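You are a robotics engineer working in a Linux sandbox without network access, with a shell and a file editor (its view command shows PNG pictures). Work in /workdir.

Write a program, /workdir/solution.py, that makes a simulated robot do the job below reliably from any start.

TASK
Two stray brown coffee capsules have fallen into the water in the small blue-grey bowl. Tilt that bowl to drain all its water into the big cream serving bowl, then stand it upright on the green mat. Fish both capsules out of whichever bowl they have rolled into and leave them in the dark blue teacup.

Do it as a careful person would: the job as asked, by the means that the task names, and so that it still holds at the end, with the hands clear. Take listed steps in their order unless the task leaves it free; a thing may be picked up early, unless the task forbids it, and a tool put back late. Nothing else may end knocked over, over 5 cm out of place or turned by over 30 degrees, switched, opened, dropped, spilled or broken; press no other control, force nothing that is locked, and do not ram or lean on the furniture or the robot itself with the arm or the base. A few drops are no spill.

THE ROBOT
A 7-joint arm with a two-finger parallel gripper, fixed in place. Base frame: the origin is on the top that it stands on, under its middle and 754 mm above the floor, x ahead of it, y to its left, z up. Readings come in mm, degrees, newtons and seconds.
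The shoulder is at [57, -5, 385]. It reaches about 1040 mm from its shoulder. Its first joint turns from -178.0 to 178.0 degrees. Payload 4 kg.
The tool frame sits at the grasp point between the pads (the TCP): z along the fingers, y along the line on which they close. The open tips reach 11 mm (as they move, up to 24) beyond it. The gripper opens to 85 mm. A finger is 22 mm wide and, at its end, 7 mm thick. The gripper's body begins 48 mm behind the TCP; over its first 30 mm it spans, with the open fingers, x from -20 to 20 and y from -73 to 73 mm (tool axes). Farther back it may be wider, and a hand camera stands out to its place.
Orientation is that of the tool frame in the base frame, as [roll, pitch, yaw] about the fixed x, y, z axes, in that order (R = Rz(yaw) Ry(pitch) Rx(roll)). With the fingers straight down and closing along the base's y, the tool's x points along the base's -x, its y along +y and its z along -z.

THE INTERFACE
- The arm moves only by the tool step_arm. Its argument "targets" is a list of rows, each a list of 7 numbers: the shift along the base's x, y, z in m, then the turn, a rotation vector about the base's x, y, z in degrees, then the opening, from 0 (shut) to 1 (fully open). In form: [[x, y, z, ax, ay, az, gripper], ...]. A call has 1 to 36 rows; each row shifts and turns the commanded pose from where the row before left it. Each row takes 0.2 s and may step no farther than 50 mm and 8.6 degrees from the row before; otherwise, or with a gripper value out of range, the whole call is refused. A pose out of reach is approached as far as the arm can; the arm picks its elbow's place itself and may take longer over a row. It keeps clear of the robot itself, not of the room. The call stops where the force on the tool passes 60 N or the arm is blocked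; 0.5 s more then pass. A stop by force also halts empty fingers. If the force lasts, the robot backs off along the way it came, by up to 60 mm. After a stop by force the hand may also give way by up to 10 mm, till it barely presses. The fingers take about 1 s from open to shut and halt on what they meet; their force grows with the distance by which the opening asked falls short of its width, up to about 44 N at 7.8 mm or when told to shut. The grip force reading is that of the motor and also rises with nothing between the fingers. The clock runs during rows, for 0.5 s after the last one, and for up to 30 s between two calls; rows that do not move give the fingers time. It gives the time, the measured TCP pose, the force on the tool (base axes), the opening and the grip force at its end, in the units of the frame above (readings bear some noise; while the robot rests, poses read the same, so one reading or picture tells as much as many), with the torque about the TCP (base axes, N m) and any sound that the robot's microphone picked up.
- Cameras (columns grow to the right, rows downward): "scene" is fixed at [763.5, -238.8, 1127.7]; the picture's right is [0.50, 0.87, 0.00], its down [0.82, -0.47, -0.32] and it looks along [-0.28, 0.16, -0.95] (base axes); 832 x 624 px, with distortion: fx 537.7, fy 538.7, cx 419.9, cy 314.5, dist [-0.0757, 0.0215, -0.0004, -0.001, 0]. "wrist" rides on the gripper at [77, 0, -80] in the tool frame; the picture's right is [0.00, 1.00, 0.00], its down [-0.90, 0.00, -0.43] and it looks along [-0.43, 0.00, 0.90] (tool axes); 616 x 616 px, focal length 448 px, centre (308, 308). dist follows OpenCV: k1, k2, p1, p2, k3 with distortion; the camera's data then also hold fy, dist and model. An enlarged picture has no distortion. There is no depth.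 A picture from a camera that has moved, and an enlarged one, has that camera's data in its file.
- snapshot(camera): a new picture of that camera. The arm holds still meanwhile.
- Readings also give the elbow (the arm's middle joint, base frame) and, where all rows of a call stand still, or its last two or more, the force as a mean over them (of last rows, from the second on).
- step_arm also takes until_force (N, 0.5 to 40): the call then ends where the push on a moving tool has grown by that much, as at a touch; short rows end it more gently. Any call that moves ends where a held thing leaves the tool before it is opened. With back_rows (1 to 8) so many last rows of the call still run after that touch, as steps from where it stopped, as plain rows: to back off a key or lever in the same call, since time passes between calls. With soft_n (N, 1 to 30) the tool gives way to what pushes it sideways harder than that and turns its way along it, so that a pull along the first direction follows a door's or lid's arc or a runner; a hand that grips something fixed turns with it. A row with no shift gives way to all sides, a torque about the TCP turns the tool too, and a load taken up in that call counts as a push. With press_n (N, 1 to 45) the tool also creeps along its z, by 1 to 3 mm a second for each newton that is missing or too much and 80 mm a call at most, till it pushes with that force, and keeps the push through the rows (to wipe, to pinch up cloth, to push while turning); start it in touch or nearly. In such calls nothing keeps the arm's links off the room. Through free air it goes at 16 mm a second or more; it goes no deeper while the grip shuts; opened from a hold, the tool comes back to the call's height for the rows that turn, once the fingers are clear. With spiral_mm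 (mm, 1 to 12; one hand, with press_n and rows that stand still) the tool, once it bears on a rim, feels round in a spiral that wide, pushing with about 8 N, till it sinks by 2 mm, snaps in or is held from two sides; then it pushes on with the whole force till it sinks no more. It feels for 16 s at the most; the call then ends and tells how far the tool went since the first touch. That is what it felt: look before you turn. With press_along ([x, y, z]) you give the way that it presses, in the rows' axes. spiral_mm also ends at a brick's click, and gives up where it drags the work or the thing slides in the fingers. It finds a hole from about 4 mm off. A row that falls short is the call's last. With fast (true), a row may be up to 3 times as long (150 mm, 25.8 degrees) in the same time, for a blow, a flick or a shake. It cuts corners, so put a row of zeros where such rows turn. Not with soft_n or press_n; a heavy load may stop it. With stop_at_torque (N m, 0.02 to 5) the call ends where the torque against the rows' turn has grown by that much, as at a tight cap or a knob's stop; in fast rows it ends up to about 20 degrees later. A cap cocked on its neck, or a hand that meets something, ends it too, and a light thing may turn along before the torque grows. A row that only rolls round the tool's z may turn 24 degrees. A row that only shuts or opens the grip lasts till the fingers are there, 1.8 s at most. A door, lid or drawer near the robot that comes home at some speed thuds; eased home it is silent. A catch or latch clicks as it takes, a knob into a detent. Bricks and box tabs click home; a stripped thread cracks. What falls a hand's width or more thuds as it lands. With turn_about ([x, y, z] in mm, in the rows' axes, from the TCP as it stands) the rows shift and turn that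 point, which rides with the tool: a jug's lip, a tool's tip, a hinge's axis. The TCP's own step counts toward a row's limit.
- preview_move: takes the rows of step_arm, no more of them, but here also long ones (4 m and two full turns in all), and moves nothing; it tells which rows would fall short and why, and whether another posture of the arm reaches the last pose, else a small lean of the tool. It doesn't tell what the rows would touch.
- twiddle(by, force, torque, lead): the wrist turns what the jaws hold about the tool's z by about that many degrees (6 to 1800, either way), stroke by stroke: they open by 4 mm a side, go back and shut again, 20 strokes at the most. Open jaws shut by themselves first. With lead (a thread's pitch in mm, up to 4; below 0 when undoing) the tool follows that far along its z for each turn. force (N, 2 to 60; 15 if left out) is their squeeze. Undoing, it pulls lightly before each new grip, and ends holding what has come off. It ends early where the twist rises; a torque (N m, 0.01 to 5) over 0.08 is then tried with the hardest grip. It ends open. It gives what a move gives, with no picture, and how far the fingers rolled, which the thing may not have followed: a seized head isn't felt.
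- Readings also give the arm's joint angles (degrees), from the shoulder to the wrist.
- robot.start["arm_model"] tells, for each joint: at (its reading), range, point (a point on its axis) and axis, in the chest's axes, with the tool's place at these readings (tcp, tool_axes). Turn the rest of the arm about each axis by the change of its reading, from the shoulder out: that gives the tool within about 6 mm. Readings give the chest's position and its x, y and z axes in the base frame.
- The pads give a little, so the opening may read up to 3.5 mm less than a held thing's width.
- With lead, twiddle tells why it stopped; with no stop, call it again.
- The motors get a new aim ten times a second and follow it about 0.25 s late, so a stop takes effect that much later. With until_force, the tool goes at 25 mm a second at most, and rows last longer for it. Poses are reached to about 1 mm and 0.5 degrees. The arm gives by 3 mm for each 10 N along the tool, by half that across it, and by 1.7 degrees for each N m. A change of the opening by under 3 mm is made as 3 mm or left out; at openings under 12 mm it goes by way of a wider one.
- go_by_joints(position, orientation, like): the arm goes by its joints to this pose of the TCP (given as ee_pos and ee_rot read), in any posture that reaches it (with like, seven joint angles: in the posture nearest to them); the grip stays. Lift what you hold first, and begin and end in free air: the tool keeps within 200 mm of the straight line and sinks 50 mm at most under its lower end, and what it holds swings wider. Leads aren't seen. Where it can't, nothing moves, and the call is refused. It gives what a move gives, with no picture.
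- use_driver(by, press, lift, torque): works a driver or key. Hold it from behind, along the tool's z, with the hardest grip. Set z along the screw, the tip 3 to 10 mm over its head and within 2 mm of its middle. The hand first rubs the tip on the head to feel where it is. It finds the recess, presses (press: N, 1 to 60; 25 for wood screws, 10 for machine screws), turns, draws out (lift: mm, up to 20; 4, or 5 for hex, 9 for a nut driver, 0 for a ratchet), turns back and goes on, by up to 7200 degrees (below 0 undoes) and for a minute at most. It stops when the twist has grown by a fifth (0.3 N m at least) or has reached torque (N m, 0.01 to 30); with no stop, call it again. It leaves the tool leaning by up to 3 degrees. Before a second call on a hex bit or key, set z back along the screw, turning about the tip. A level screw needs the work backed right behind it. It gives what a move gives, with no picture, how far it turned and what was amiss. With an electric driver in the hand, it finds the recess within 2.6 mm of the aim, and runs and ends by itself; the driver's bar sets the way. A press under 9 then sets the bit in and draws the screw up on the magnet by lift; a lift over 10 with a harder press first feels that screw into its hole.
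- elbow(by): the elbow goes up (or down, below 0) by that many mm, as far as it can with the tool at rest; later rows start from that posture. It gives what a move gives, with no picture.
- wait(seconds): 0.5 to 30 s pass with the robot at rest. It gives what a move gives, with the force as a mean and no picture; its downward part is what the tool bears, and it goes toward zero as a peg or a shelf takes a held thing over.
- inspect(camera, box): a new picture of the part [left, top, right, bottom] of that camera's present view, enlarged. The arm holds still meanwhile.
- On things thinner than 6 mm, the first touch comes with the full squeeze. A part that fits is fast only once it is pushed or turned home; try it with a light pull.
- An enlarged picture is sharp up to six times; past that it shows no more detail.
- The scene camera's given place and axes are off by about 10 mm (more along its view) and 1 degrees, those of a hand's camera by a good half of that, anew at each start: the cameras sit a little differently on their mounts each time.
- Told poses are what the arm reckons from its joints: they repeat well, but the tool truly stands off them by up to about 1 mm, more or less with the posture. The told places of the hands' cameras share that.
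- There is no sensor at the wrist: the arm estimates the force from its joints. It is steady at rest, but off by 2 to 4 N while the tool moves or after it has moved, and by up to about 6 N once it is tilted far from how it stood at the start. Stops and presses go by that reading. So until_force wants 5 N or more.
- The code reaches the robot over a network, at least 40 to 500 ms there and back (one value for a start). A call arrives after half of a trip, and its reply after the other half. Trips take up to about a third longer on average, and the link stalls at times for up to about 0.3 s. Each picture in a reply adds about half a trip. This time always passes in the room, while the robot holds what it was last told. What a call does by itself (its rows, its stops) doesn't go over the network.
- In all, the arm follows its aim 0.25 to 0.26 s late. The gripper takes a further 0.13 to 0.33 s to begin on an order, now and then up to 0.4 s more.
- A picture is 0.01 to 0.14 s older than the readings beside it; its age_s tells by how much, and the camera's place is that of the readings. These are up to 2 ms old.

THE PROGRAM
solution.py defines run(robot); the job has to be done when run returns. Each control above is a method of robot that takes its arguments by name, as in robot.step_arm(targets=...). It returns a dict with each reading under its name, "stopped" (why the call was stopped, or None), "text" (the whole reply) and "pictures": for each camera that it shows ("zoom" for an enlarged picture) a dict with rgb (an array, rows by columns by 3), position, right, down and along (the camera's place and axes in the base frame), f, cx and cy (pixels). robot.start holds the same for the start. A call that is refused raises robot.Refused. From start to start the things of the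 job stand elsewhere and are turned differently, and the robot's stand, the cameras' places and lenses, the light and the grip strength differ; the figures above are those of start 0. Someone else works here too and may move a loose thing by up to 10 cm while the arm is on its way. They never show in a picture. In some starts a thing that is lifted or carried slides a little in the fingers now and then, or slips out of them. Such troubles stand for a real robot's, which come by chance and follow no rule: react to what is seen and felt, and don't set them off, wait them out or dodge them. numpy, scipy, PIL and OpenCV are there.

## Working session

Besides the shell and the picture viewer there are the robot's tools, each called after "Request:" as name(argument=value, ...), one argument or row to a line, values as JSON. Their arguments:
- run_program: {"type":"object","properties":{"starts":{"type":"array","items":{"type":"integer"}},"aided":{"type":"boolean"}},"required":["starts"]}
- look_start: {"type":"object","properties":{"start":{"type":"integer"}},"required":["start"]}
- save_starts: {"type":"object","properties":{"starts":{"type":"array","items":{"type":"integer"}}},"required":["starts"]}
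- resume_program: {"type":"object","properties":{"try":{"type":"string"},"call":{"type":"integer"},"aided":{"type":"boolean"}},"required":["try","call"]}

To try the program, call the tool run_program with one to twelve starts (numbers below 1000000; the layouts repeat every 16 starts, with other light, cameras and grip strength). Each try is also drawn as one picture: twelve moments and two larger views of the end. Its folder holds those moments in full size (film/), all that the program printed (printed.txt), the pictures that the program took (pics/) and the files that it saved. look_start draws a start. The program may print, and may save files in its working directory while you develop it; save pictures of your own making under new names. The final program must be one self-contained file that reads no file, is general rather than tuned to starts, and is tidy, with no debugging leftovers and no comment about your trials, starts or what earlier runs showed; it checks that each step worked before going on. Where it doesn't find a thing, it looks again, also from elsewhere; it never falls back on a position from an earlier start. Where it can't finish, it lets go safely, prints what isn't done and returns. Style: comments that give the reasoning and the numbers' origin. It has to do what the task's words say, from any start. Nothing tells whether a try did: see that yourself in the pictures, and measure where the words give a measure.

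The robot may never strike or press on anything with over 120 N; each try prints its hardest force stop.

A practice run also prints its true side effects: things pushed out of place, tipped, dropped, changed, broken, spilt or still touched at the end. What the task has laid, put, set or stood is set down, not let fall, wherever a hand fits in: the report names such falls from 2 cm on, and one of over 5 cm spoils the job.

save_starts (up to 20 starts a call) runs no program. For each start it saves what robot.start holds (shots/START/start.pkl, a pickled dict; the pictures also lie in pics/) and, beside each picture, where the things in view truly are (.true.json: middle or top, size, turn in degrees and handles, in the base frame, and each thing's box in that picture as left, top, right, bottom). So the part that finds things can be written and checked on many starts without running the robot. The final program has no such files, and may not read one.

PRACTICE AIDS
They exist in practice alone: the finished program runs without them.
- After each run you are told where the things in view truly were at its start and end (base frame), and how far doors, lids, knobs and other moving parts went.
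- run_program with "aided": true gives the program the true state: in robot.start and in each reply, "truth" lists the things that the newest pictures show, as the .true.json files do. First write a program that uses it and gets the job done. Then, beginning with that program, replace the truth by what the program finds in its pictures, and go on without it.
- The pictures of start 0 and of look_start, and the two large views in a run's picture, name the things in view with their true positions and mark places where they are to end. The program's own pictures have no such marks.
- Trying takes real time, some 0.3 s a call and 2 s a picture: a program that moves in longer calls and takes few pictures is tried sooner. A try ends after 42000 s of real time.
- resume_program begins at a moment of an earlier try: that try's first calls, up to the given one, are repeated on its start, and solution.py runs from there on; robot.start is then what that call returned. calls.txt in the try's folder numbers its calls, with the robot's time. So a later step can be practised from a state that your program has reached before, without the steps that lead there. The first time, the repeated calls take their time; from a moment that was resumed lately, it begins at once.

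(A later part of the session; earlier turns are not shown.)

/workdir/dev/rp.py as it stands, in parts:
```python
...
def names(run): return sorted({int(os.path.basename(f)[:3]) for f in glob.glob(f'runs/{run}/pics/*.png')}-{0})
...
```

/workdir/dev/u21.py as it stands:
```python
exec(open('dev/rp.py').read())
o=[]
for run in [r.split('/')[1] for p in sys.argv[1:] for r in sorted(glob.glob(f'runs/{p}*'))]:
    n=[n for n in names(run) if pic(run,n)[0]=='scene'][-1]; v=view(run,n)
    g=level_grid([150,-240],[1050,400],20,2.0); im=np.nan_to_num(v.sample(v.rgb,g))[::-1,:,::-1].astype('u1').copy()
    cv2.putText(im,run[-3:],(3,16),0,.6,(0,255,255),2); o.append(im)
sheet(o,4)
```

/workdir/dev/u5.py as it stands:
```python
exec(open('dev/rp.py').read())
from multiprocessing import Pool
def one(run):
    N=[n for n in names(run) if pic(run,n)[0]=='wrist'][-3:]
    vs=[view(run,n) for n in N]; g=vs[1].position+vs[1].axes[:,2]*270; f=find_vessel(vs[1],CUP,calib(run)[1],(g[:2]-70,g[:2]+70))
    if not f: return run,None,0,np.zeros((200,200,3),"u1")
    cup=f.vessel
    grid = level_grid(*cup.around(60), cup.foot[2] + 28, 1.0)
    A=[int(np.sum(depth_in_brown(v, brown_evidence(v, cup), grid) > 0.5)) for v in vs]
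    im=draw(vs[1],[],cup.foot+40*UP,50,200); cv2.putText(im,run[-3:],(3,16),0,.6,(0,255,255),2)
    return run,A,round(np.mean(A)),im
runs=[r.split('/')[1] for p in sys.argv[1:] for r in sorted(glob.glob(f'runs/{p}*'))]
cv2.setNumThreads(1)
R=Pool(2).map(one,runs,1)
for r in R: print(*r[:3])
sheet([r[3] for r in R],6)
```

View /workdir/dev/a.png

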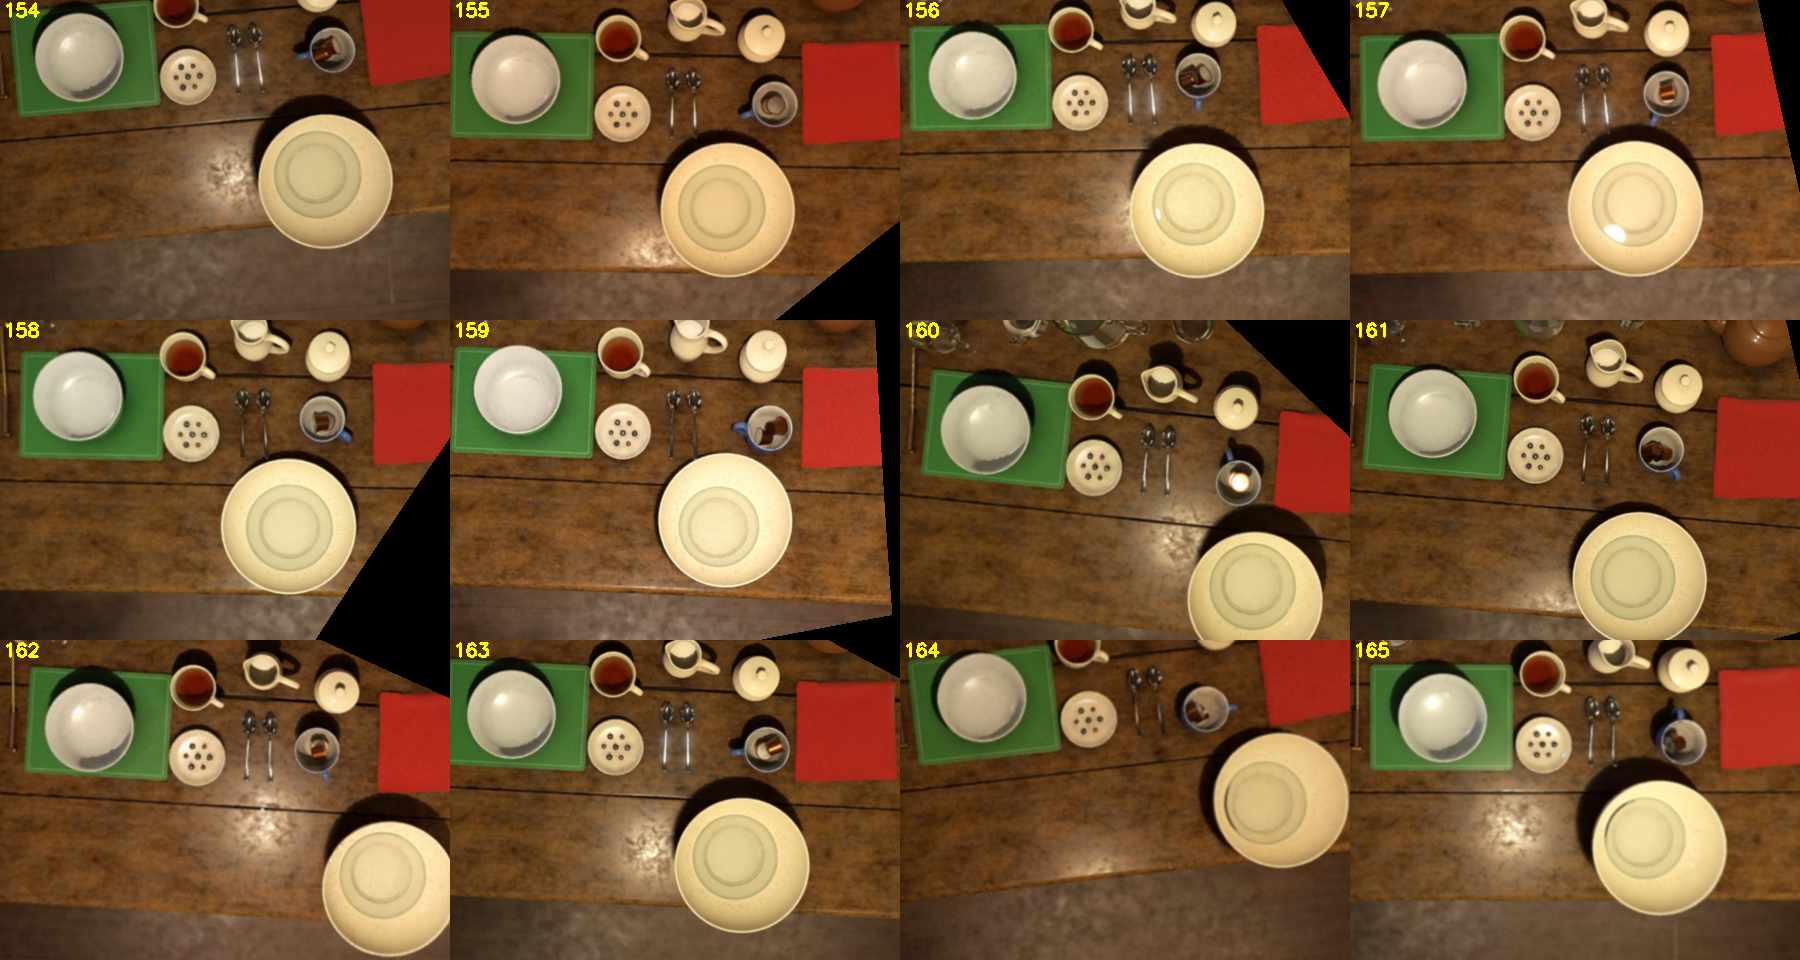

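Request:
run_program(
  starts=[166,167,168,169,170,171,172,173,174,175,176,177],
)

```text
start 166: the program ran to its end; ended at 272 s after 155 calls; force stops 0; side effects: none; picture: runs/040_start166/film.png
truly, at the start (base frame, mm): washing-up bowl middle [422.0, 39.0, 22.0], turned 4.0 degrees; serving bowl middle [719.0, 50.0, 42.0], turned 179.0 degrees; table mat top [271.0, 280.0, -2.0], turned 4.0 degrees; coffee capsule middle [442.0, 40.0, 25.0], turned -20.0 degrees; teacup middle [722.0, 296.0, 23.0], turned 3.0 degrees; coffee capsule middle [401.0, 38.0, 25.0], turned -17.0 degrees
truly, at the end (base frame, mm): washing-up bowl middle [269.0, 282.0, 28.0], turned -77.0 degrees; serving bowl middle [719.0, 50.0, 42.0], turned 179.0 degrees; table mat top [271.0, 280.0, -2.0], turned 4.0 degrees; coffee capsule middle [696.0, 286.0, 38.0], turned -170.0 degrees; teacup middle [722.0, 296.0, 23.0], turned 3.0 degrees; coffee capsule middle [709.0, 296.0, 14.0], turned 128.0 degrees
truly, parts that move: clip jar clasp turns from 0 (shut) to 140 (open) degrees: 0 at the start, 0 to 0 on the way, 0 at the end; clip jar lid turns from 0 (shut) to 215 (open) degrees: -0 at the start, -0 to -0 on the way, -0 at the end; lighter trigger slides from 0 (shut) to 9 (open) mm: -0 at the start, -0 to -0 on the way, -0 at the end

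start 167: the program ran to its end; ended at 240 s after 145 calls; force stops 0; side effects: none; picture: runs/040_start167/film.png
truly, at the start (base frame, mm): washing-up bowl middle [448.0, -63.0, 24.0], turned -7.0 degrees; serving bowl middle [791.0, -121.0, 43.0], turned -179.0 degrees; table mat top [343.0, 201.0, -1.0], turned -7.0 degrees; coffee capsule middle [467.0, -66.0, 24.0], turned -30.0 degrees; teacup middle [842.0, 111.0, 24.0], turned 81.0 degrees; coffee capsule middle [427.0, -61.0, 24.0], turned -26.0 degrees
truly, at the end (base frame, mm): washing-up bowl middle [342.0, 200.0, 30.0], turned -95.0 degrees; serving bowl middle [791.0, -121.0, 43.0], turned -179.0 degrees; table mat top [343.0, 201.0, -1.0], turned -7.0 degrees; coffee capsule middle [844.0, 100.0, 16.0], turned 117.0 degrees; teacup middle [842.0, 111.0, 24.0], turned 81.0 degrees; coffee capsule middle [824.0, 99.0, 39.0], turned 56.0 degrees
truly, parts that move: clip jar clasp turns from 0 (shut) to 140 (open) degrees: 0 at the start, 0 to 0 on the way, 0 at the end; clip jar lid turns from 0 (shut) to 215 (open) degrees: -0 at the start, -0 to -0 on the way, -0 at the end

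start 168: the program ran to its end; ended at 300 s after 154 calls; force stops 0; side effects: none; picture: runs/040_start168/film.png
truly, at the start (base frame, mm): washing-up bowl middle [437.0, 33.0, 23.0], turned 4.0 degrees; serving bowl middle [690.0, 39.0, 42.0], turned -171.0 degrees; table mat top [284.0, 272.0, -2.0], turned 4.0 degrees; coffee capsule middle [457.0, 34.0, 25.0], turned -19.0 degrees; teacup middle [756.0, 263.0, 23.0], turned 162.0 degrees; coffee capsule middle [417.0, 31.0, 25.0], turned -14.0 degrees
truly, at the end (base frame, mm): washing-up bowl middle [286.0, 271.0, 29.0], turned -80.0 degrees; serving bowl middle [690.0, 39.0, 42.0], turned -171.0 degrees; table mat top [284.0, 272.0, -2.0], turned 4.0 degrees; coffee capsule middle [760.0, 263.0, 41.0], turned 53.0 degrees; teacup middle [756.0, 263.0, 23.0], turned 162.0 degrees; coffee capsule middle [765.0, 256.0, 13.0], turned -81.0 degrees
truly, parts that move: clip jar clasp turns from 0 (shut) to 140 (open) degrees: 0 at the start, 0 to 0 on the way, 0 at the end; clip jar lid turns from 0 (shut) to 215 (open) degrees: -0 at the start, -0 to -0 on the way, -0 at the end

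start 169: the program ran to its end; ended at 263 s after 145 calls; force stops 0; side effects: none; picture: runs/040_start169/film.png
truly, at the start (base frame, mm): washing-up bowl middle [477.0, 15.0, 29.0], turned 0.0 degrees; serving bowl middle [747.0, 25.0, 49.0], turned 0.0 degrees; table mat top [342.0, 264.0, 5.0], turned 0.0 degrees; coffee capsule middle [497.0, 14.0, 34.0], turned -23.0 degrees; teacup middle [838.0, 238.0, 30.0], turned -153.0 degrees; coffee capsule middle [457.0, 14.0, 34.0], turned -15.0 degrees; clip jar clasp middle [387.0, 442.0, 62.0], turned to 0.0 degrees (shut 0.0, open 140.0); wine glass middle [252.0, 434.0, 78.0], turned 0.0 degrees; clip jar lid middle [387.0, 491.0, 64.0], turned to -0.0 degrees (shut 0.0, open 215.0); water jug middle [557.0, 500.0, 104.0], turned -10.0 degrees; teacup middle [547.0, 345.0, 30.0], turned -30.0 degrees; wine glass middle [262.0, 529.0, 78.0], turned 0.0 degrees; table mat middle [342.0, 264.0, 2.0], turned 0.0 degrees; clip jar middle [387.0, 490.0, 28.0], turned 90.0 degrees; blueberry middle [535.0, 230.0, 9.0], turned 80.0 degrees; redcurrant middle [523.0, 210.0, 8.0], turned 120.0 degrees
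truly, at the end (base frame, mm): washing-up bowl middle [340.0, 267.0, 35.0], turned -87.0 degrees; serving bowl middle [747.0, 25.0, 49.0], turned 0.0 degrees; table mat top [342.0, 264.0, 5.0], turned 0.0 degrees; coffee capsule middle [836.0, 240.0, 41.0], turned 53.0 degrees; teacup middle [839.0, 239.0, 30.0], turned -153.0 degrees; coffee capsule middle [858.0, 249.0, 24.0], turned -152.0 degrees
truly, parts that move: clip jar clasp turns from 0 (shut) to 140 (open) degrees: 0 at the start, 0 to 0 on the way, 0 at the end; clip jar lid turns from 0 (shut) to 215 (open) degrees: -0 at the start, -0 to -0 on the way, -0 at the end

start 170: the program ran to its end; ended at 260 s after 148 calls; force stops 0; side effects: none; picture: runs/040_start170/film.png
truly, at the start (base frame, mm): washing-up bowl middle [471.0, 44.0, 23.0], turned 5.0 degrees; serving bowl middle [781.0, 51.0, 42.0], turned 93.0 degrees; table mat top [315.0, 281.0, -2.0], turned 5.0 degrees; coffee capsule middle [491.0, 46.0, 24.0], turned -18.0 degrees; teacup middle [792.0, 295.0, 23.0], turned -169.0 degrees; coffee capsule middle [451.0, 42.0, 24.0], turned -13.0 degrees; wine glass middle [211.0, 443.0, 71.0], turned 5.0 degrees; clip jar clasp middle [345.0, 463.0, 56.0], turned to 0.0 degrees (shut 0.0, open 140.0); clip jar lid middle [340.0, 511.0, 58.0], turned to -0.0 degrees (shut 0.0, open 215.0)
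truly, at the end (base frame, mm): washing-up bowl middle [313.0, 281.0, 29.0], turned -82.0 degrees; serving bowl middle [781.0, 51.0, 42.0], turned 93.0 degrees; table mat top [315.0, 281.0, -2.0], turned 5.0 degrees; coffee capsule middle [790.0, 293.0, 31.0], turned 31.0 degrees; teacup middle [792.0, 295.0, 23.0], turned -169.0 degrees; coffee capsule middle [815.0, 301.0, 16.0], turned 177.0 degrees
truly, parts that move: clip jar clasp turns from 0 (shut) to 140 (open) degrees: 0 at the start, 0 to 0 on the way, 0 at the end; clip jar lid turns from 0 (shut) to 215 (open) degrees: -0 at the start, -0 to -0 on the way, -0 at the end

start 171: the program ran to its end; ended at 247 s after 145 calls; force stops 0; side effects: none; picture: runs/040_start171/film.png
truly, at the start (base frame, mm): washing-up bowl middle [420.0, -21.0, 23.0], turned -1.0 degrees; serving bowl middle [690.0, -16.0, 43.0], turned -1.0 degrees; table mat top [290.0, 231.0, -1.0], turned -1.0 degrees; coffee capsule middle [440.0, -22.0, 25.0], turned -24.0 degrees; teacup middle [777.0, 182.0, 24.0], turned -160.0 degrees; coffee capsule middle [400.0, -21.0, 25.0], turned -18.0 degrees; water jug middle [509.0, 462.0, 98.0], turned -11.0 degrees; clip jar clasp middle [338.0, 408.0, 57.0], turned to 0.0 degrees (shut 0.0, open 140.0); clip jar lid middle [339.0, 456.0, 59.0], turned to -0.0 degrees (shut 0.0, open 215.0); teacup middle [496.0, 307.0, 24.0], turned -31.0 degrees; wine glass middle [203.0, 403.0, 72.0], turned -1.0 degrees; clip jar middle [339.0, 456.0, 22.0], turned 89.0 degrees; wine glass middle [214.0, 497.0, 72.0], turned -1.0 degrees; milk jug middle [637.0, 345.0, 43.0], turned -21.0 degrees; blueberry middle [482.0, 193.0, 3.0], turned 79.0 degrees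; redcurrant middle [506.0, 193.0, 2.0], turned 39.0 degrees
truly, at the end (base frame, mm): washing-up bowl middle [290.0, 231.0, 29.0], turned -85.0 degrees; serving bowl middle [690.0, -16.0, 43.0], turned -1.0 degrees; table mat top [290.0, 231.0, -1.0], turned -1.0 degrees; coffee capsule middle [770.0, 182.0, 38.0], turned -99.0 degrees; teacup middle [777.0, 182.0, 24.0], turned -160.0 degrees; coffee capsule middle [791.0, 187.0, 15.0], turned 115.0 degrees
truly, parts that move: clip jar clasp turns from 0 (shut) to 140 (open) degrees: 0 at the start, 0 to 0 on the way, 0 at the end; clip jar lid turns from 0 (shut) to 215 (open) degrees: -0 at the start, -0 to -0 on the way, -0 at the end

start 172: the program ran to its end; ended at 246 s after 145 calls; force stops 0; side effects: none; picture: runs/040_start172/film.png
truly, at the start (base frame, mm): washing-up bowl middle [441.0, -2.0, 24.0], turned 1.0 degrees; serving bowl middle [735.0, -8.0, 43.0], turned 81.0 degrees; table mat top [302.0, 246.0, -1.0], turned 1.0 degrees; coffee capsule middle [461.0, -2.0, 24.0], turned -22.0 degrees; teacup middle [742.0, 234.0, 24.0], turned -89.0 degrees; coffee capsule middle [421.0, -2.0, 24.0], turned -18.0 degrees
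truly, at the end (base frame, mm): washing-up bowl middle [305.0, 246.0, 30.0], turned -85.0 degrees; serving bowl middle [735.0, -8.0, 43.0], turned 81.0 degrees; table mat top [302.0, 246.0, -1.0], turned 1.0 degrees; coffee capsule middle [735.0, 252.0, 16.0], turned 134.0 degrees; teacup middle [742.0, 234.0, 24.0], turned -89.0 degrees; coffee capsule middle [732.0, 233.0, 37.0], turned -54.0 degrees
truly, parts that move: clip jar clasp turns from 0 (shut) to 140 (open) degrees: 0 at the start, 0 to 0 on the way, 0 at the end; clip jar lid turns from 0 (shut) to 215 (open) degrees: -0 at the start, -0 to -0 on the way, -0 at the end

start 173: the program ran to its end; ended at 261 s after 145 calls; force stops 0; side effects: none; picture: runs/040_start173/film.png
truly, at the start (base frame, mm): washing-up bowl middle [448.0, -22.0, 28.0], turned 1.0 degrees; serving bowl middle [717.0, -7.0, 47.0], turned 1.0 degrees; table mat top [308.0, 225.0, 3.0], turned 1.0 degrees; coffee capsule middle [467.0, -22.0, 29.0], turned -22.0 degrees; teacup middle [773.0, 198.0, 28.0], turned -114.0 degrees; coffee capsule middle [427.0, -23.0, 29.0], turned -17.0 degrees; clip jar clasp middle [350.0, 404.0, 61.0], turned to 0.0 degrees (shut 0.0, open 140.0); clip jar lid middle [349.0, 452.0, 63.0], turned to -0.0 degrees (shut 0.0, open 215.0); wine glass middle [215.0, 393.0, 76.0], turned 1.0 degrees; water jug middle [519.0, 464.0, 102.0], turned -9.0 degrees; wine glass middle [223.0, 489.0, 76.0], turned 1.0 degrees; teacup middle [512.0, 309.0, 28.0], turned -29.0 degrees; clip jar middle [349.0, 452.0, 26.0], turned 91.0 degrees
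truly, at the end (base frame, mm): washing-up bowl middle [310.0, 225.0, 34.0], turned -88.0 degrees; serving bowl middle [717.0, -7.0, 47.0], turned 1.0 degrees; table mat top [308.0, 225.0, 3.0], turned 1.0 degrees; coffee capsule middle [796.0, 207.0, 43.0], turned -141.0 degrees; teacup middle [773.0, 198.0, 28.0], turned -114.0 degrees; coffee capsule middle [777.0, 210.0, 20.0], turned 112.0 degrees
truly, parts that move: clip jar clasp turns from 0 (shut) to 140 (open) degrees: 0 at the start, 0 to 0 on the way, 0 at the end; clip jar lid turns from 0 (shut) to 215 (open) degrees: -0 at the start, -0 to -0 on the way, -0 at the end

start 174: the program ran to its end; ended at 305 s after 145 calls; force stops 0; side effects: none; picture: runs/040_start174/film.png
truly, at the start (base frame, mm): washing-up bowl middle [458.0, -22.0, 26.0], turned -1.0 degrees; serving bowl middle [728.0, -17.0, 46.0], turned -1.0 degrees; table mat top [328.0, 231.0, 2.0], turned -1.0 degrees; coffee capsule middle [478.0, -22.0, 28.0], turned -24.0 degrees; teacup middle [802.0, 184.0, 27.0], turned -33.0 degrees; coffee capsule middle [438.0, -22.0, 28.0], turned -20.0 degrees
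truly, at the end (base frame, mm): washing-up bowl middle [330.0, 233.0, 32.0], turned -90.0 degrees; serving bowl middle [728.0, -17.0, 46.0], turned -1.0 degrees; table mat top [328.0, 231.0, 2.0], turned -1.0 degrees; coffee capsule middle [804.0, 179.0, 38.0], turned -31.0 degrees; teacup middle [802.0, 184.0, 27.0], turned -33.0 degrees; coffee capsule middle [790.0, 195.0, 18.0], turned -124.0 degrees
truly, parts that move: clip jar clasp turns from 0 (shut) to 140 (open) degrees: 0 at the start, 0 to 0 on the way, 0 at the end; clip jar lid turns from 0 (shut) to 215 (open) degrees: -0 at the start, -0 to -0 on the way, -0 at the end

start 175: the program ran to its end; ended at 241 s after 144 calls; force stops 0; side effects: none; picture: runs/040_start175/film.png
truly, at the start (base frame, mm): washing-up bowl middle [416.0, -13.0, 27.0], turned -3.0 degrees; serving bowl middle [686.0, -15.0, 47.0], turned -3.0 degrees; table mat top [292.0, 243.0, 3.0], turned -3.0 degrees; coffee capsule middle [436.0, -14.0, 29.0], turned -26.0 degrees; teacup middle [767.0, 172.0, 28.0], turned 171.0 degrees; coffee capsule middle [395.0, -12.0, 29.0], turned -22.0 degrees; wine glass middle [210.0, 417.0, 76.0], turned -3.0 degrees; clip jar clasp middle [345.0, 418.0, 61.0], turned to 0.0 degrees (shut 0.0, open 140.0); clip jar lid middle [347.0, 467.0, 63.0], turned to -0.0 degrees (shut 0.0, open 215.0); wine glass middle [224.0, 511.0, 76.0], turned -3.0 degrees; water jug middle [517.0, 468.0, 102.0], turned -13.0 degrees
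truly, at the end (base frame, mm): washing-up bowl middle [296.0, 241.0, 33.0], turned -83.0 degrees; serving bowl middle [686.0, -15.0, 47.0], turned -3.0 degrees; table mat top [292.0, 243.0, 3.0], turned -3.0 degrees; coffee capsule middle [771.0, 153.0, 41.0], turned -12.0 degrees; teacup middle [767.0, 172.0, 28.0], turned 171.0 degrees; coffee capsule middle [779.0, 170.0, 19.0], turned -139.0 degrees
truly, parts that move: clip jar clasp turns from 0 (shut) to 140 (open) degrees: 0 at the start, 0 to 0 on the way, 0 at the end; clip jar lid turns from 0 (shut) to 215 (open) degrees: -0 at the start, -0 to -0 on the way, -0 at the end

start 176: the program ran to its end; ended at 272 s after 144 calls; force stops 0; side effects: none; picture: runs/040_start176/film.png
truly, at the start (base frame, mm): washing-up bowl middle [447.0, -84.0, 25.0], turned -6.0 degrees; serving bowl middle [853.0, -130.0, 44.0], turned -2.0 degrees; table mat top [339.0, 179.0, 0.0], turned -6.0 degrees; coffee capsule middle [467.0, -86.0, 26.0], turned -28.0 degrees; teacup middle [820.0, 91.0, 25.0], turned 107.0 degrees; coffee capsule middle [427.0, -82.0, 26.0], turned -26.0 degrees; water jug middle [577.0, 391.0, 99.0], turned -16.0 degrees; clip jar clasp middle [402.0, 351.0, 58.0], turned to 0.0 degrees (shut 0.0, open 140.0); clip jar lid middle [407.0, 399.0, 60.0], turned to -0.0 degrees (shut 0.0, open 215.0); wine glass middle [267.0, 358.0, 73.0], turned -6.0 degrees; teacup middle [551.0, 237.0, 25.0], turned -36.0 degrees; clip jar middle [407.0, 399.0, 23.0], turned 84.0 degrees; wine glass middle [286.0, 451.0, 73.0], turned -6.0 degrees; milk jug middle [694.0, 263.0, 44.0], turned -26.0 degrees; blueberry middle [527.0, 125.0, 4.0], turned 74.0 degrees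; table mat middle [339.0, 179.0, -3.0], turned -6.0 degrees
truly, at the end (base frame, mm): washing-up bowl middle [338.0, 182.0, 31.0], turned -96.0 degrees; serving bowl middle [853.0, -130.0, 44.0], turned -2.0 degrees; table mat top [339.0, 179.0, 0.0], turned -6.0 degrees; coffee capsule middle [807.0, 78.0, 39.0], turned 140.0 degrees; teacup middle [820.0, 91.0, 25.0], turned 107.0 degrees; coffee capsule middle [827.0, 80.0, 17.0], turned 87.0 degrees
truly, parts that move: clip jar clasp turns from 0 (shut) to 140 (open) degrees: 0 at the start, 0 to 0 on the way, 0 at the end; clip jar lid turns from 0 (shut) to 215 (open) degrees: -0 at the start, -0 to -0 on the way, -0 at the end

start 177: the program ran to its end; ended at 278 s after 145 calls; force stops 0; side effects: none; picture: runs/040_start177/film.png
truly, at the start (base frame, mm): washing-up bowl middle [434.0, -60.0, 24.0], turned -5.0 degrees; serving bowl middle [713.0, -116.0, 44.0], turned -180.0 degrees; table mat top [320.0, 200.0, 0.0], turned -5.0 degrees; coffee capsule middle [454.0, -62.0, 25.0], turned -27.0 degrees; teacup middle [771.0, 123.0, 25.0], turned -55.0 degrees; coffee capsule middle [414.0, -58.0, 25.0], turned -25.0 degrees
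truly, at the end (base frame, mm): washing-up bowl middle [323.0, 199.0, 30.0], turned -92.0 degrees; serving bowl middle [713.0, -116.0, 44.0], turned -180.0 degrees; table mat top [320.0, 200.0, 0.0], turned -5.0 degrees; coffee capsule middle [757.0, 131.0, 19.0], turned -66.0 degrees; teacup middle [770.0, 123.0, 25.0], turned -55.0 degrees; coffee capsule middle [782.0, 132.0, 36.0], turned -45.0 degrees
truly, parts that move: clip jar clasp turns from 0 (shut) to 140 (open) degrees: 0 at the start, 0 to 0 on the way, 0 at the end; clip jar lid turns from 0 (shut) to 215 (open) degrees: -0 at the start, -0 to -0 on the way, -0 at the end
```

```bash
cd /workdir && for s in 157 163; do ls runs/039_start$s/pics/*.png | xargs -n1 basename | sed 's/.png//;s/_wrist/w/;s/_scene/S/' | tr '\n' ' '; echo; done; cat dev/last.py
```

```text
000S 000w 003S 007w 011w 015w 019w 022w 026w 030w 034w 036S 040w 047S 048w 051S 052w 073S 074w 078S 079w 089S 092w 096w 099w 103w 105w 107w 114w 126w 130w 133w 136w 140w 143w 147w 149w 151w 160S 163w 166w 170w 173w 175w 177w 184w 195w 198w 202w 205S 
000S 000w 003S 007w 011w 014w 018w 021w 025w 029w 032w 035S 039w 045S 046w 049S 050w 071S 072w 076S 077w 087S 090w 094w 097w 101w 108S 111w 115w 118w 122w 124w 131w 142w 146w 149w 152w 156w 159w 162w 165w 171w 182w 186w 189w 194S 
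# the last N wrist pictures of a run
import sys,glob,cv2,numpy as np
F=sorted(glob.glob(f'runs/{sys.argv[1]}/pics/*_wrist.png'))[-int(sys.argv[2]):]; o=[]
for f in F:
    im=cv2.resize(cv2.imread(f),(320,320),interpolation=cv2.INTER_AREA); cv2.putText(im,f.split('/')[-1][:3],(5,20),0,.6,(0,255,255),2); o.append(im)
c=5
while len(o)%c: o.append(o[0]*0)
cv2.imwrite('dev/b.png',np.vstack([np.hstack(o[i:i+c]) for i in range(0,len(o),c)]))
```

```bash
cd /workdir && cmp solution.py dev/solution_v7.py && echo "solution.py unchanged" && python3 dev/u5.py 040 >/dev/null && cp dev/a.png dev/cups040.png && python3 dev/u21.py 040 && cp dev/a.png dev/table040.png && python3 - <<'E'
import cv2,numpy as np
o=[]
for s,ns in ((157,(140,147,149,151,166)),(163,(90,94,97,101,115))):
    for n in ns:
        im=cv2.resize(cv2.imread(f'runs/039_start{s}/pics/{n:03d}_wrist.png'),(340,340),interpolation=cv2.INTER_AREA)
        cv2.putText(im,f'{s}/{n}',(5,20),0,.6,(0,255,255),2); o.append(im)
cv2.imwrite('dev/b.png',np.vstack([np.hstack(o[:5]),np.hstack(o[5:])]))
E
grep -H . runs/039_*/printed.txt runs/040_*/printed.txt
```

```text
solution.py unchanged
runs/039_start157/printed.txt:While putting both capsules into the teacup: it slipped out of the fingers.
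runs/039_start163/printed.txt:While putting both capsules into the teacup: the hand met something on its way to the capsule.
```

View /workdir/dev/cups040.png

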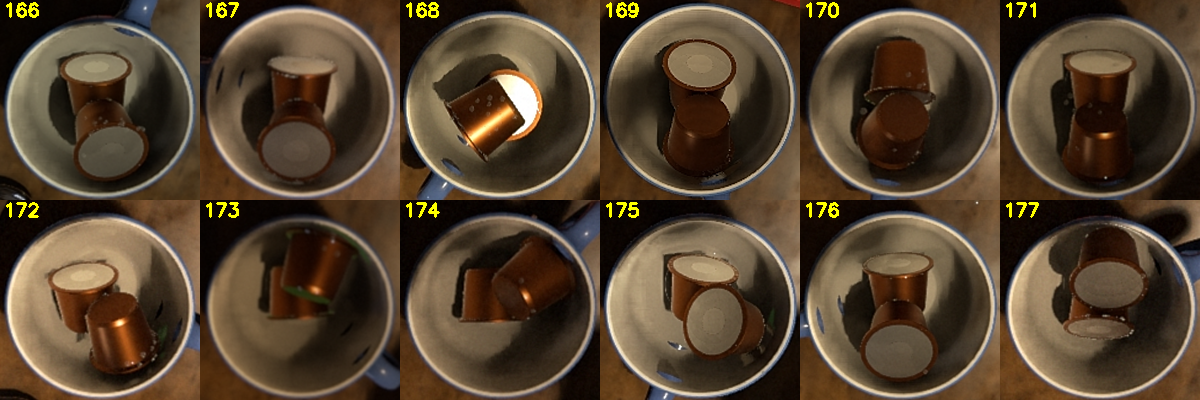

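View /workdir/dev/table040.png

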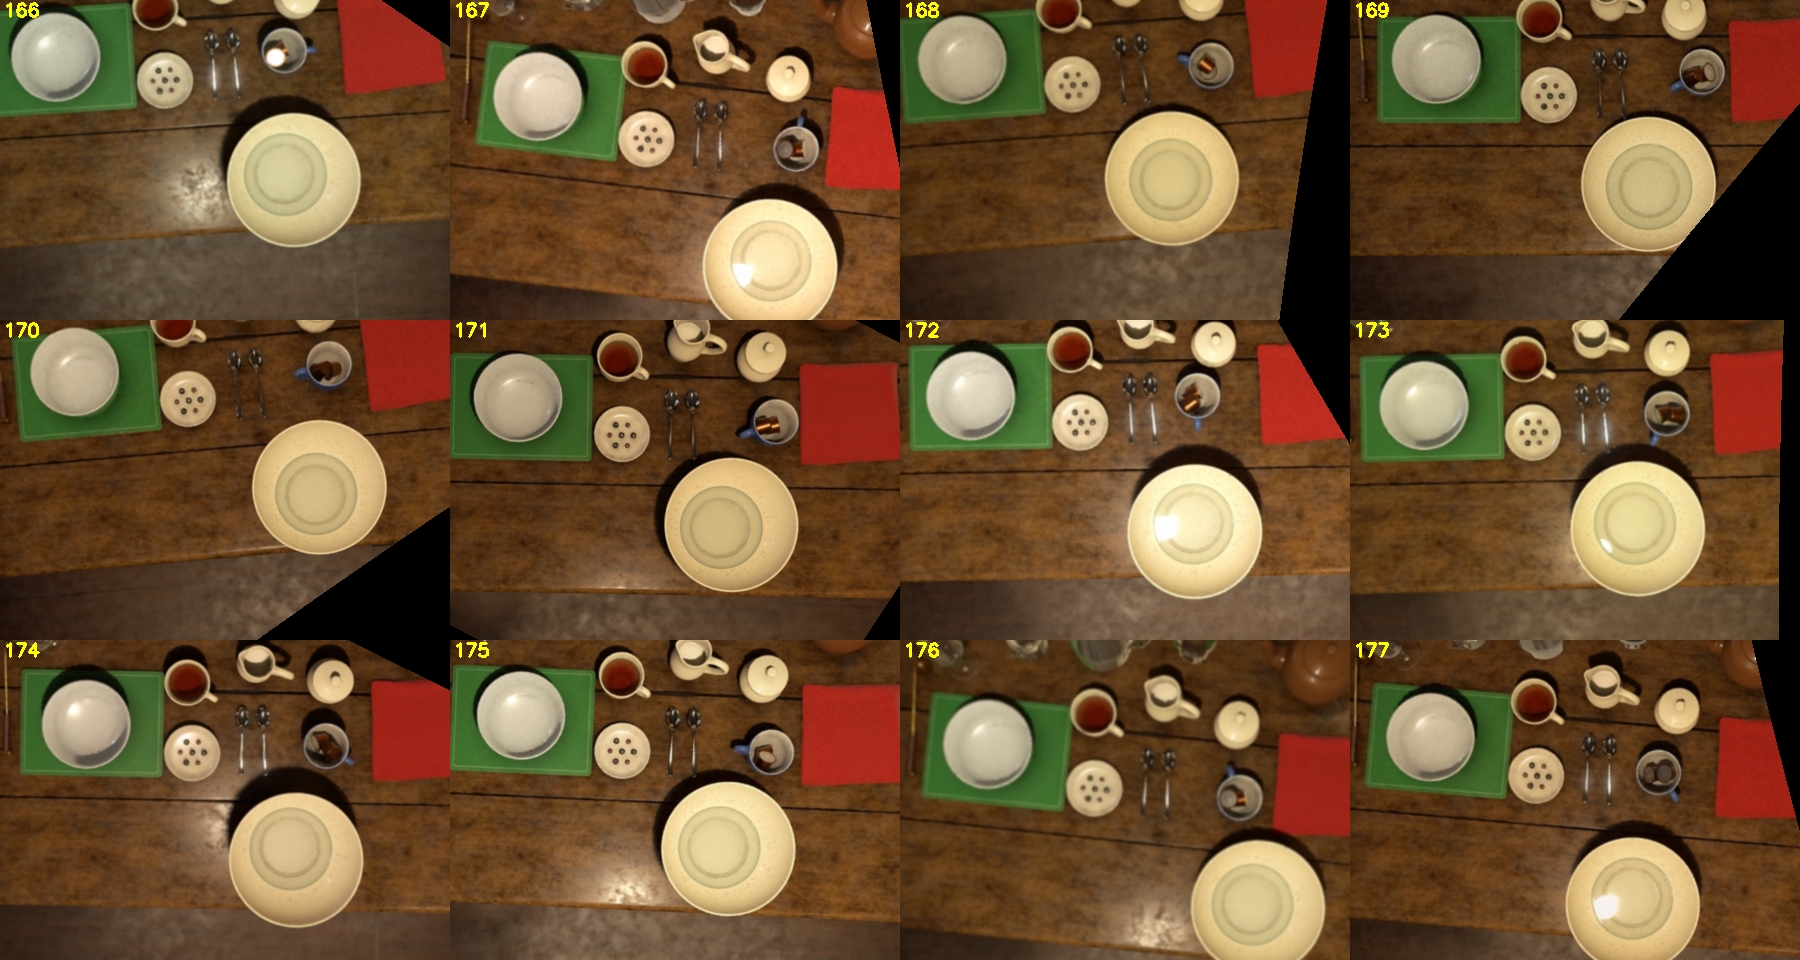

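View /workdir/dev/b.png

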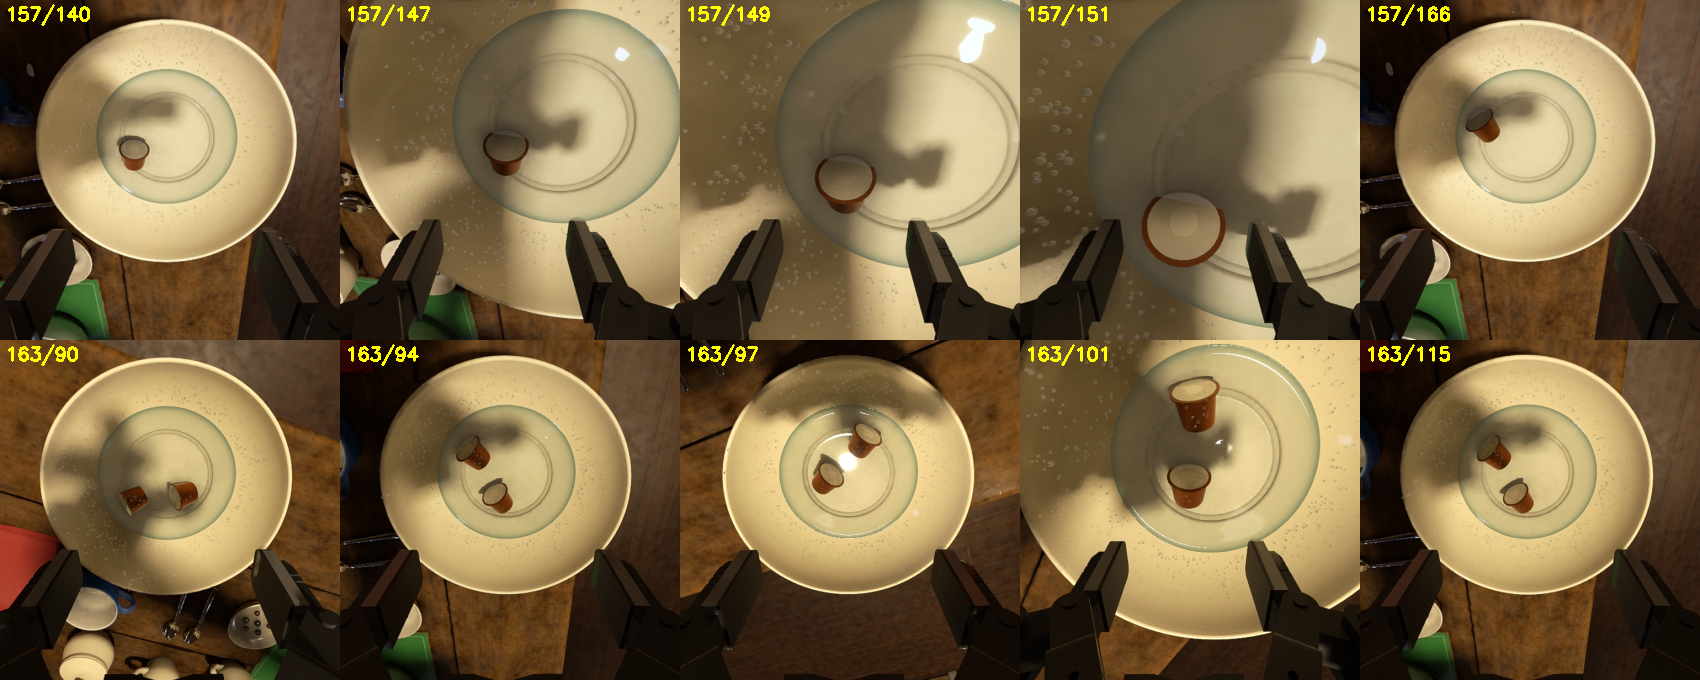

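```bash
cd /workdir && grep -nEi "open\(|pickle|imwrite|imread|truth|debug|TODO|trial|practice|\bstarts\b|start [0-9]|earlier run|dev/|time\.sleep" solution.py; echo "--- prints"; grep -n "print(" solution.py; echo "--- unused names / long lines"; python3 - <<'E'
import ast,re
s=open('solution.py').read(); t=ast.parse(s); names=set()
for n in ast.walk(t):
    if isinstance(n,(ast.FunctionDef,ast.ClassDef)): names.add(n.name)
    if isinstance(n,(ast.Import,ast.ImportFrom)): names|={a.asname or a.name for a in n.names}
for n in t.body:
    if isinstance(n,ast.Assign): names|={x.id for g in n.targets for x in ast.walk(g) if isinstance(x,ast.Name)}
print([n for n in names if len(re.findall(r'\b'+n+r'\b',s))<2], [i for i,l in enumerate(s.splitlines(),1) if len(l)>100])
E
echo "--- comments of the parts not re-read"; grep -hE '#|"""' src/25_capsules.py src/28_hand.py | sed 's/^ *//' ; cmp solution.py dev/solution_v7.py && echo same-as-tested
```

```text
1150:            # Water starts to run at 12 to 25 and the wall is level at 77. The last step and
--- prints
983:                print(f"While {self.undone()[0]}: {mishap}.")
1186:            print("The table looks wet. Not done: getting all the water into the serving bowl.")
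1309:        print(f"Stopped: {trouble}. Not done: {'; '.join(job.undone()) or 'the last check'}.")
1313:            print(f"The hand could not be freed: {hindrance}.")
--- unused names / long lines
[] []
--- comments of the parts not re-read
# ---------------------------------------------------------------- finding capsules
# A capsule is a cone 27 long with a thin flange at its wide end, shut by a pale foil.
LOOK_DISTANCE = 270.0       # from there the hand camera just takes in the serving bowl
# Ranges of the axis' angle from upright. Foil up and foil down look too unlike for one
# search to get from one to the other. It floats at 55 and lies at 65.
if np.hypot(*uv) < 25], np.float32)       # covers a capsule at any angle
"""For each pose, points round the flange and round the narrow end: what it rests on."""
axis: np.ndarray        # toward the foil
"""Roughly how far points are from its surface; below 0 inside."""
"""For each whole degree between axis and line of sight, over PATCH (first coordinate
toward the foil): the distance outside the outline, and how brown it is (0 to 1)."""
"""The distance from the ellipse that a cross-section of the capsule shows."""
radius = radius / (1 - at * facing / LOOK_DISTANCE)     # the nearer end looks larger
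"""For each pose: the pixels of PATCH, and its two rows of capsule_looks."""
"""For each pixel in a vessel's opening: from 1 (capsule) to -1 (china). Elsewhere 0."""
# Shade makes cream china a little browner, so compare with the china close by.
least = np.where(view.rgb[..., 0] > 245, -0.4, -1)      # glare may hide the colour
"""How deep each of a 2-D array of points looks to lie in a brown patch or a foil's ring."""
brown = (np.bincount(labels.ravel())[labels] * pixel ** 2 > 15) & (labels > 0)  # no specks
"""The capsule near a point that explains most evidence, and that area (square mm)."""
# Brown on the foil or just outside the outline speaks against the pose.
"""The evidence with what this capsule covers made neutral."""
"""Up to so many capsules that lie or float in a vessel."""
for z in np.arange(lowest + 2, highest + 8, 4)])    # its top shows most
# A capsule's middle is a place that lies deep in brown in all views.
# Foil up it shows only a thin ring, which blur brings down to 40. Bare china gives -270.
# Neighbours merge in the pictures: fit each again with the other one left out.
"""How many capsules lie in the cup, and a list with the capsule if it is just one.
"""
# Glare on a foil may blot out its ring in one picture, hence the median.
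"""Whether a picture is brown where the capsule should be. Shifted by a third of its
width, 9 or so, it gives a mean evidence of 0.3."""
"""A floating capsule's new pose, by a search that is quick, for it drifts on meanwhile."""
return found if area > 100 else capsule     # on its side it gives 260 or more
"""The middle and area (square mm) of each patch in which two scene pictures differ. On
brown wood colour hardly tells a capsule or a puddle, but the change does."""
# Grain changes the root of the brightness by up to 0.3.
# ---------------------------------------------------------------- room for the hand
"""How far the tips stand beyond the TCP: 24 shut and 11 open, swinging on 57 mm links."""
"""Points that fill the hand at this opening (tool frame), as measured in pictures of it."""
finger = [((-11, 11), (half, half + 7), (tip - 38, tip)),               # pad
((-8, 8), (half + 7, half + 13), (tip - 42, tip - 7)),        # its back
((-18, 18), (half, half + 15), (tip - 52, tip - 40)),         # knuckle
((-14, 14), (half + 15, half + 31), (tip - 70, tip - 45))]    # link
"""Tool axes for a capsule with their costs, best first. A cost of 3 weighs as much as a
mm of missing room. It is best not to shut again along a line that was tried in vain."""
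# Across the cone is the surest hold, end to end the next; aslant it may pop out.
"""Tool pose and opening to take a capsule, or None. The hand must clear the fixed things
and should clear the loose ones."""
# Beside the flange the pads lie on the body, which makes the hand narrower in the cup.
# With the flange on top they meet it early, and need not go so deep.
# How far the tips pass the capsule's middle, and how far off-centre they may be:
# the pads are 22 wide, and the narrowest opening clears the flange by 4.5.
"""The tool pose that brings a held capsule (tool frame) lowest in the cup on a way straight
down, with the opened hand clear of the fixed things and of the capsules inside."""
# A capsule reaches 23 from its middle and may sit 8 off in the fingers: only within 6
# of the cup's middle does it surely miss the rim.
same-as-tested
```

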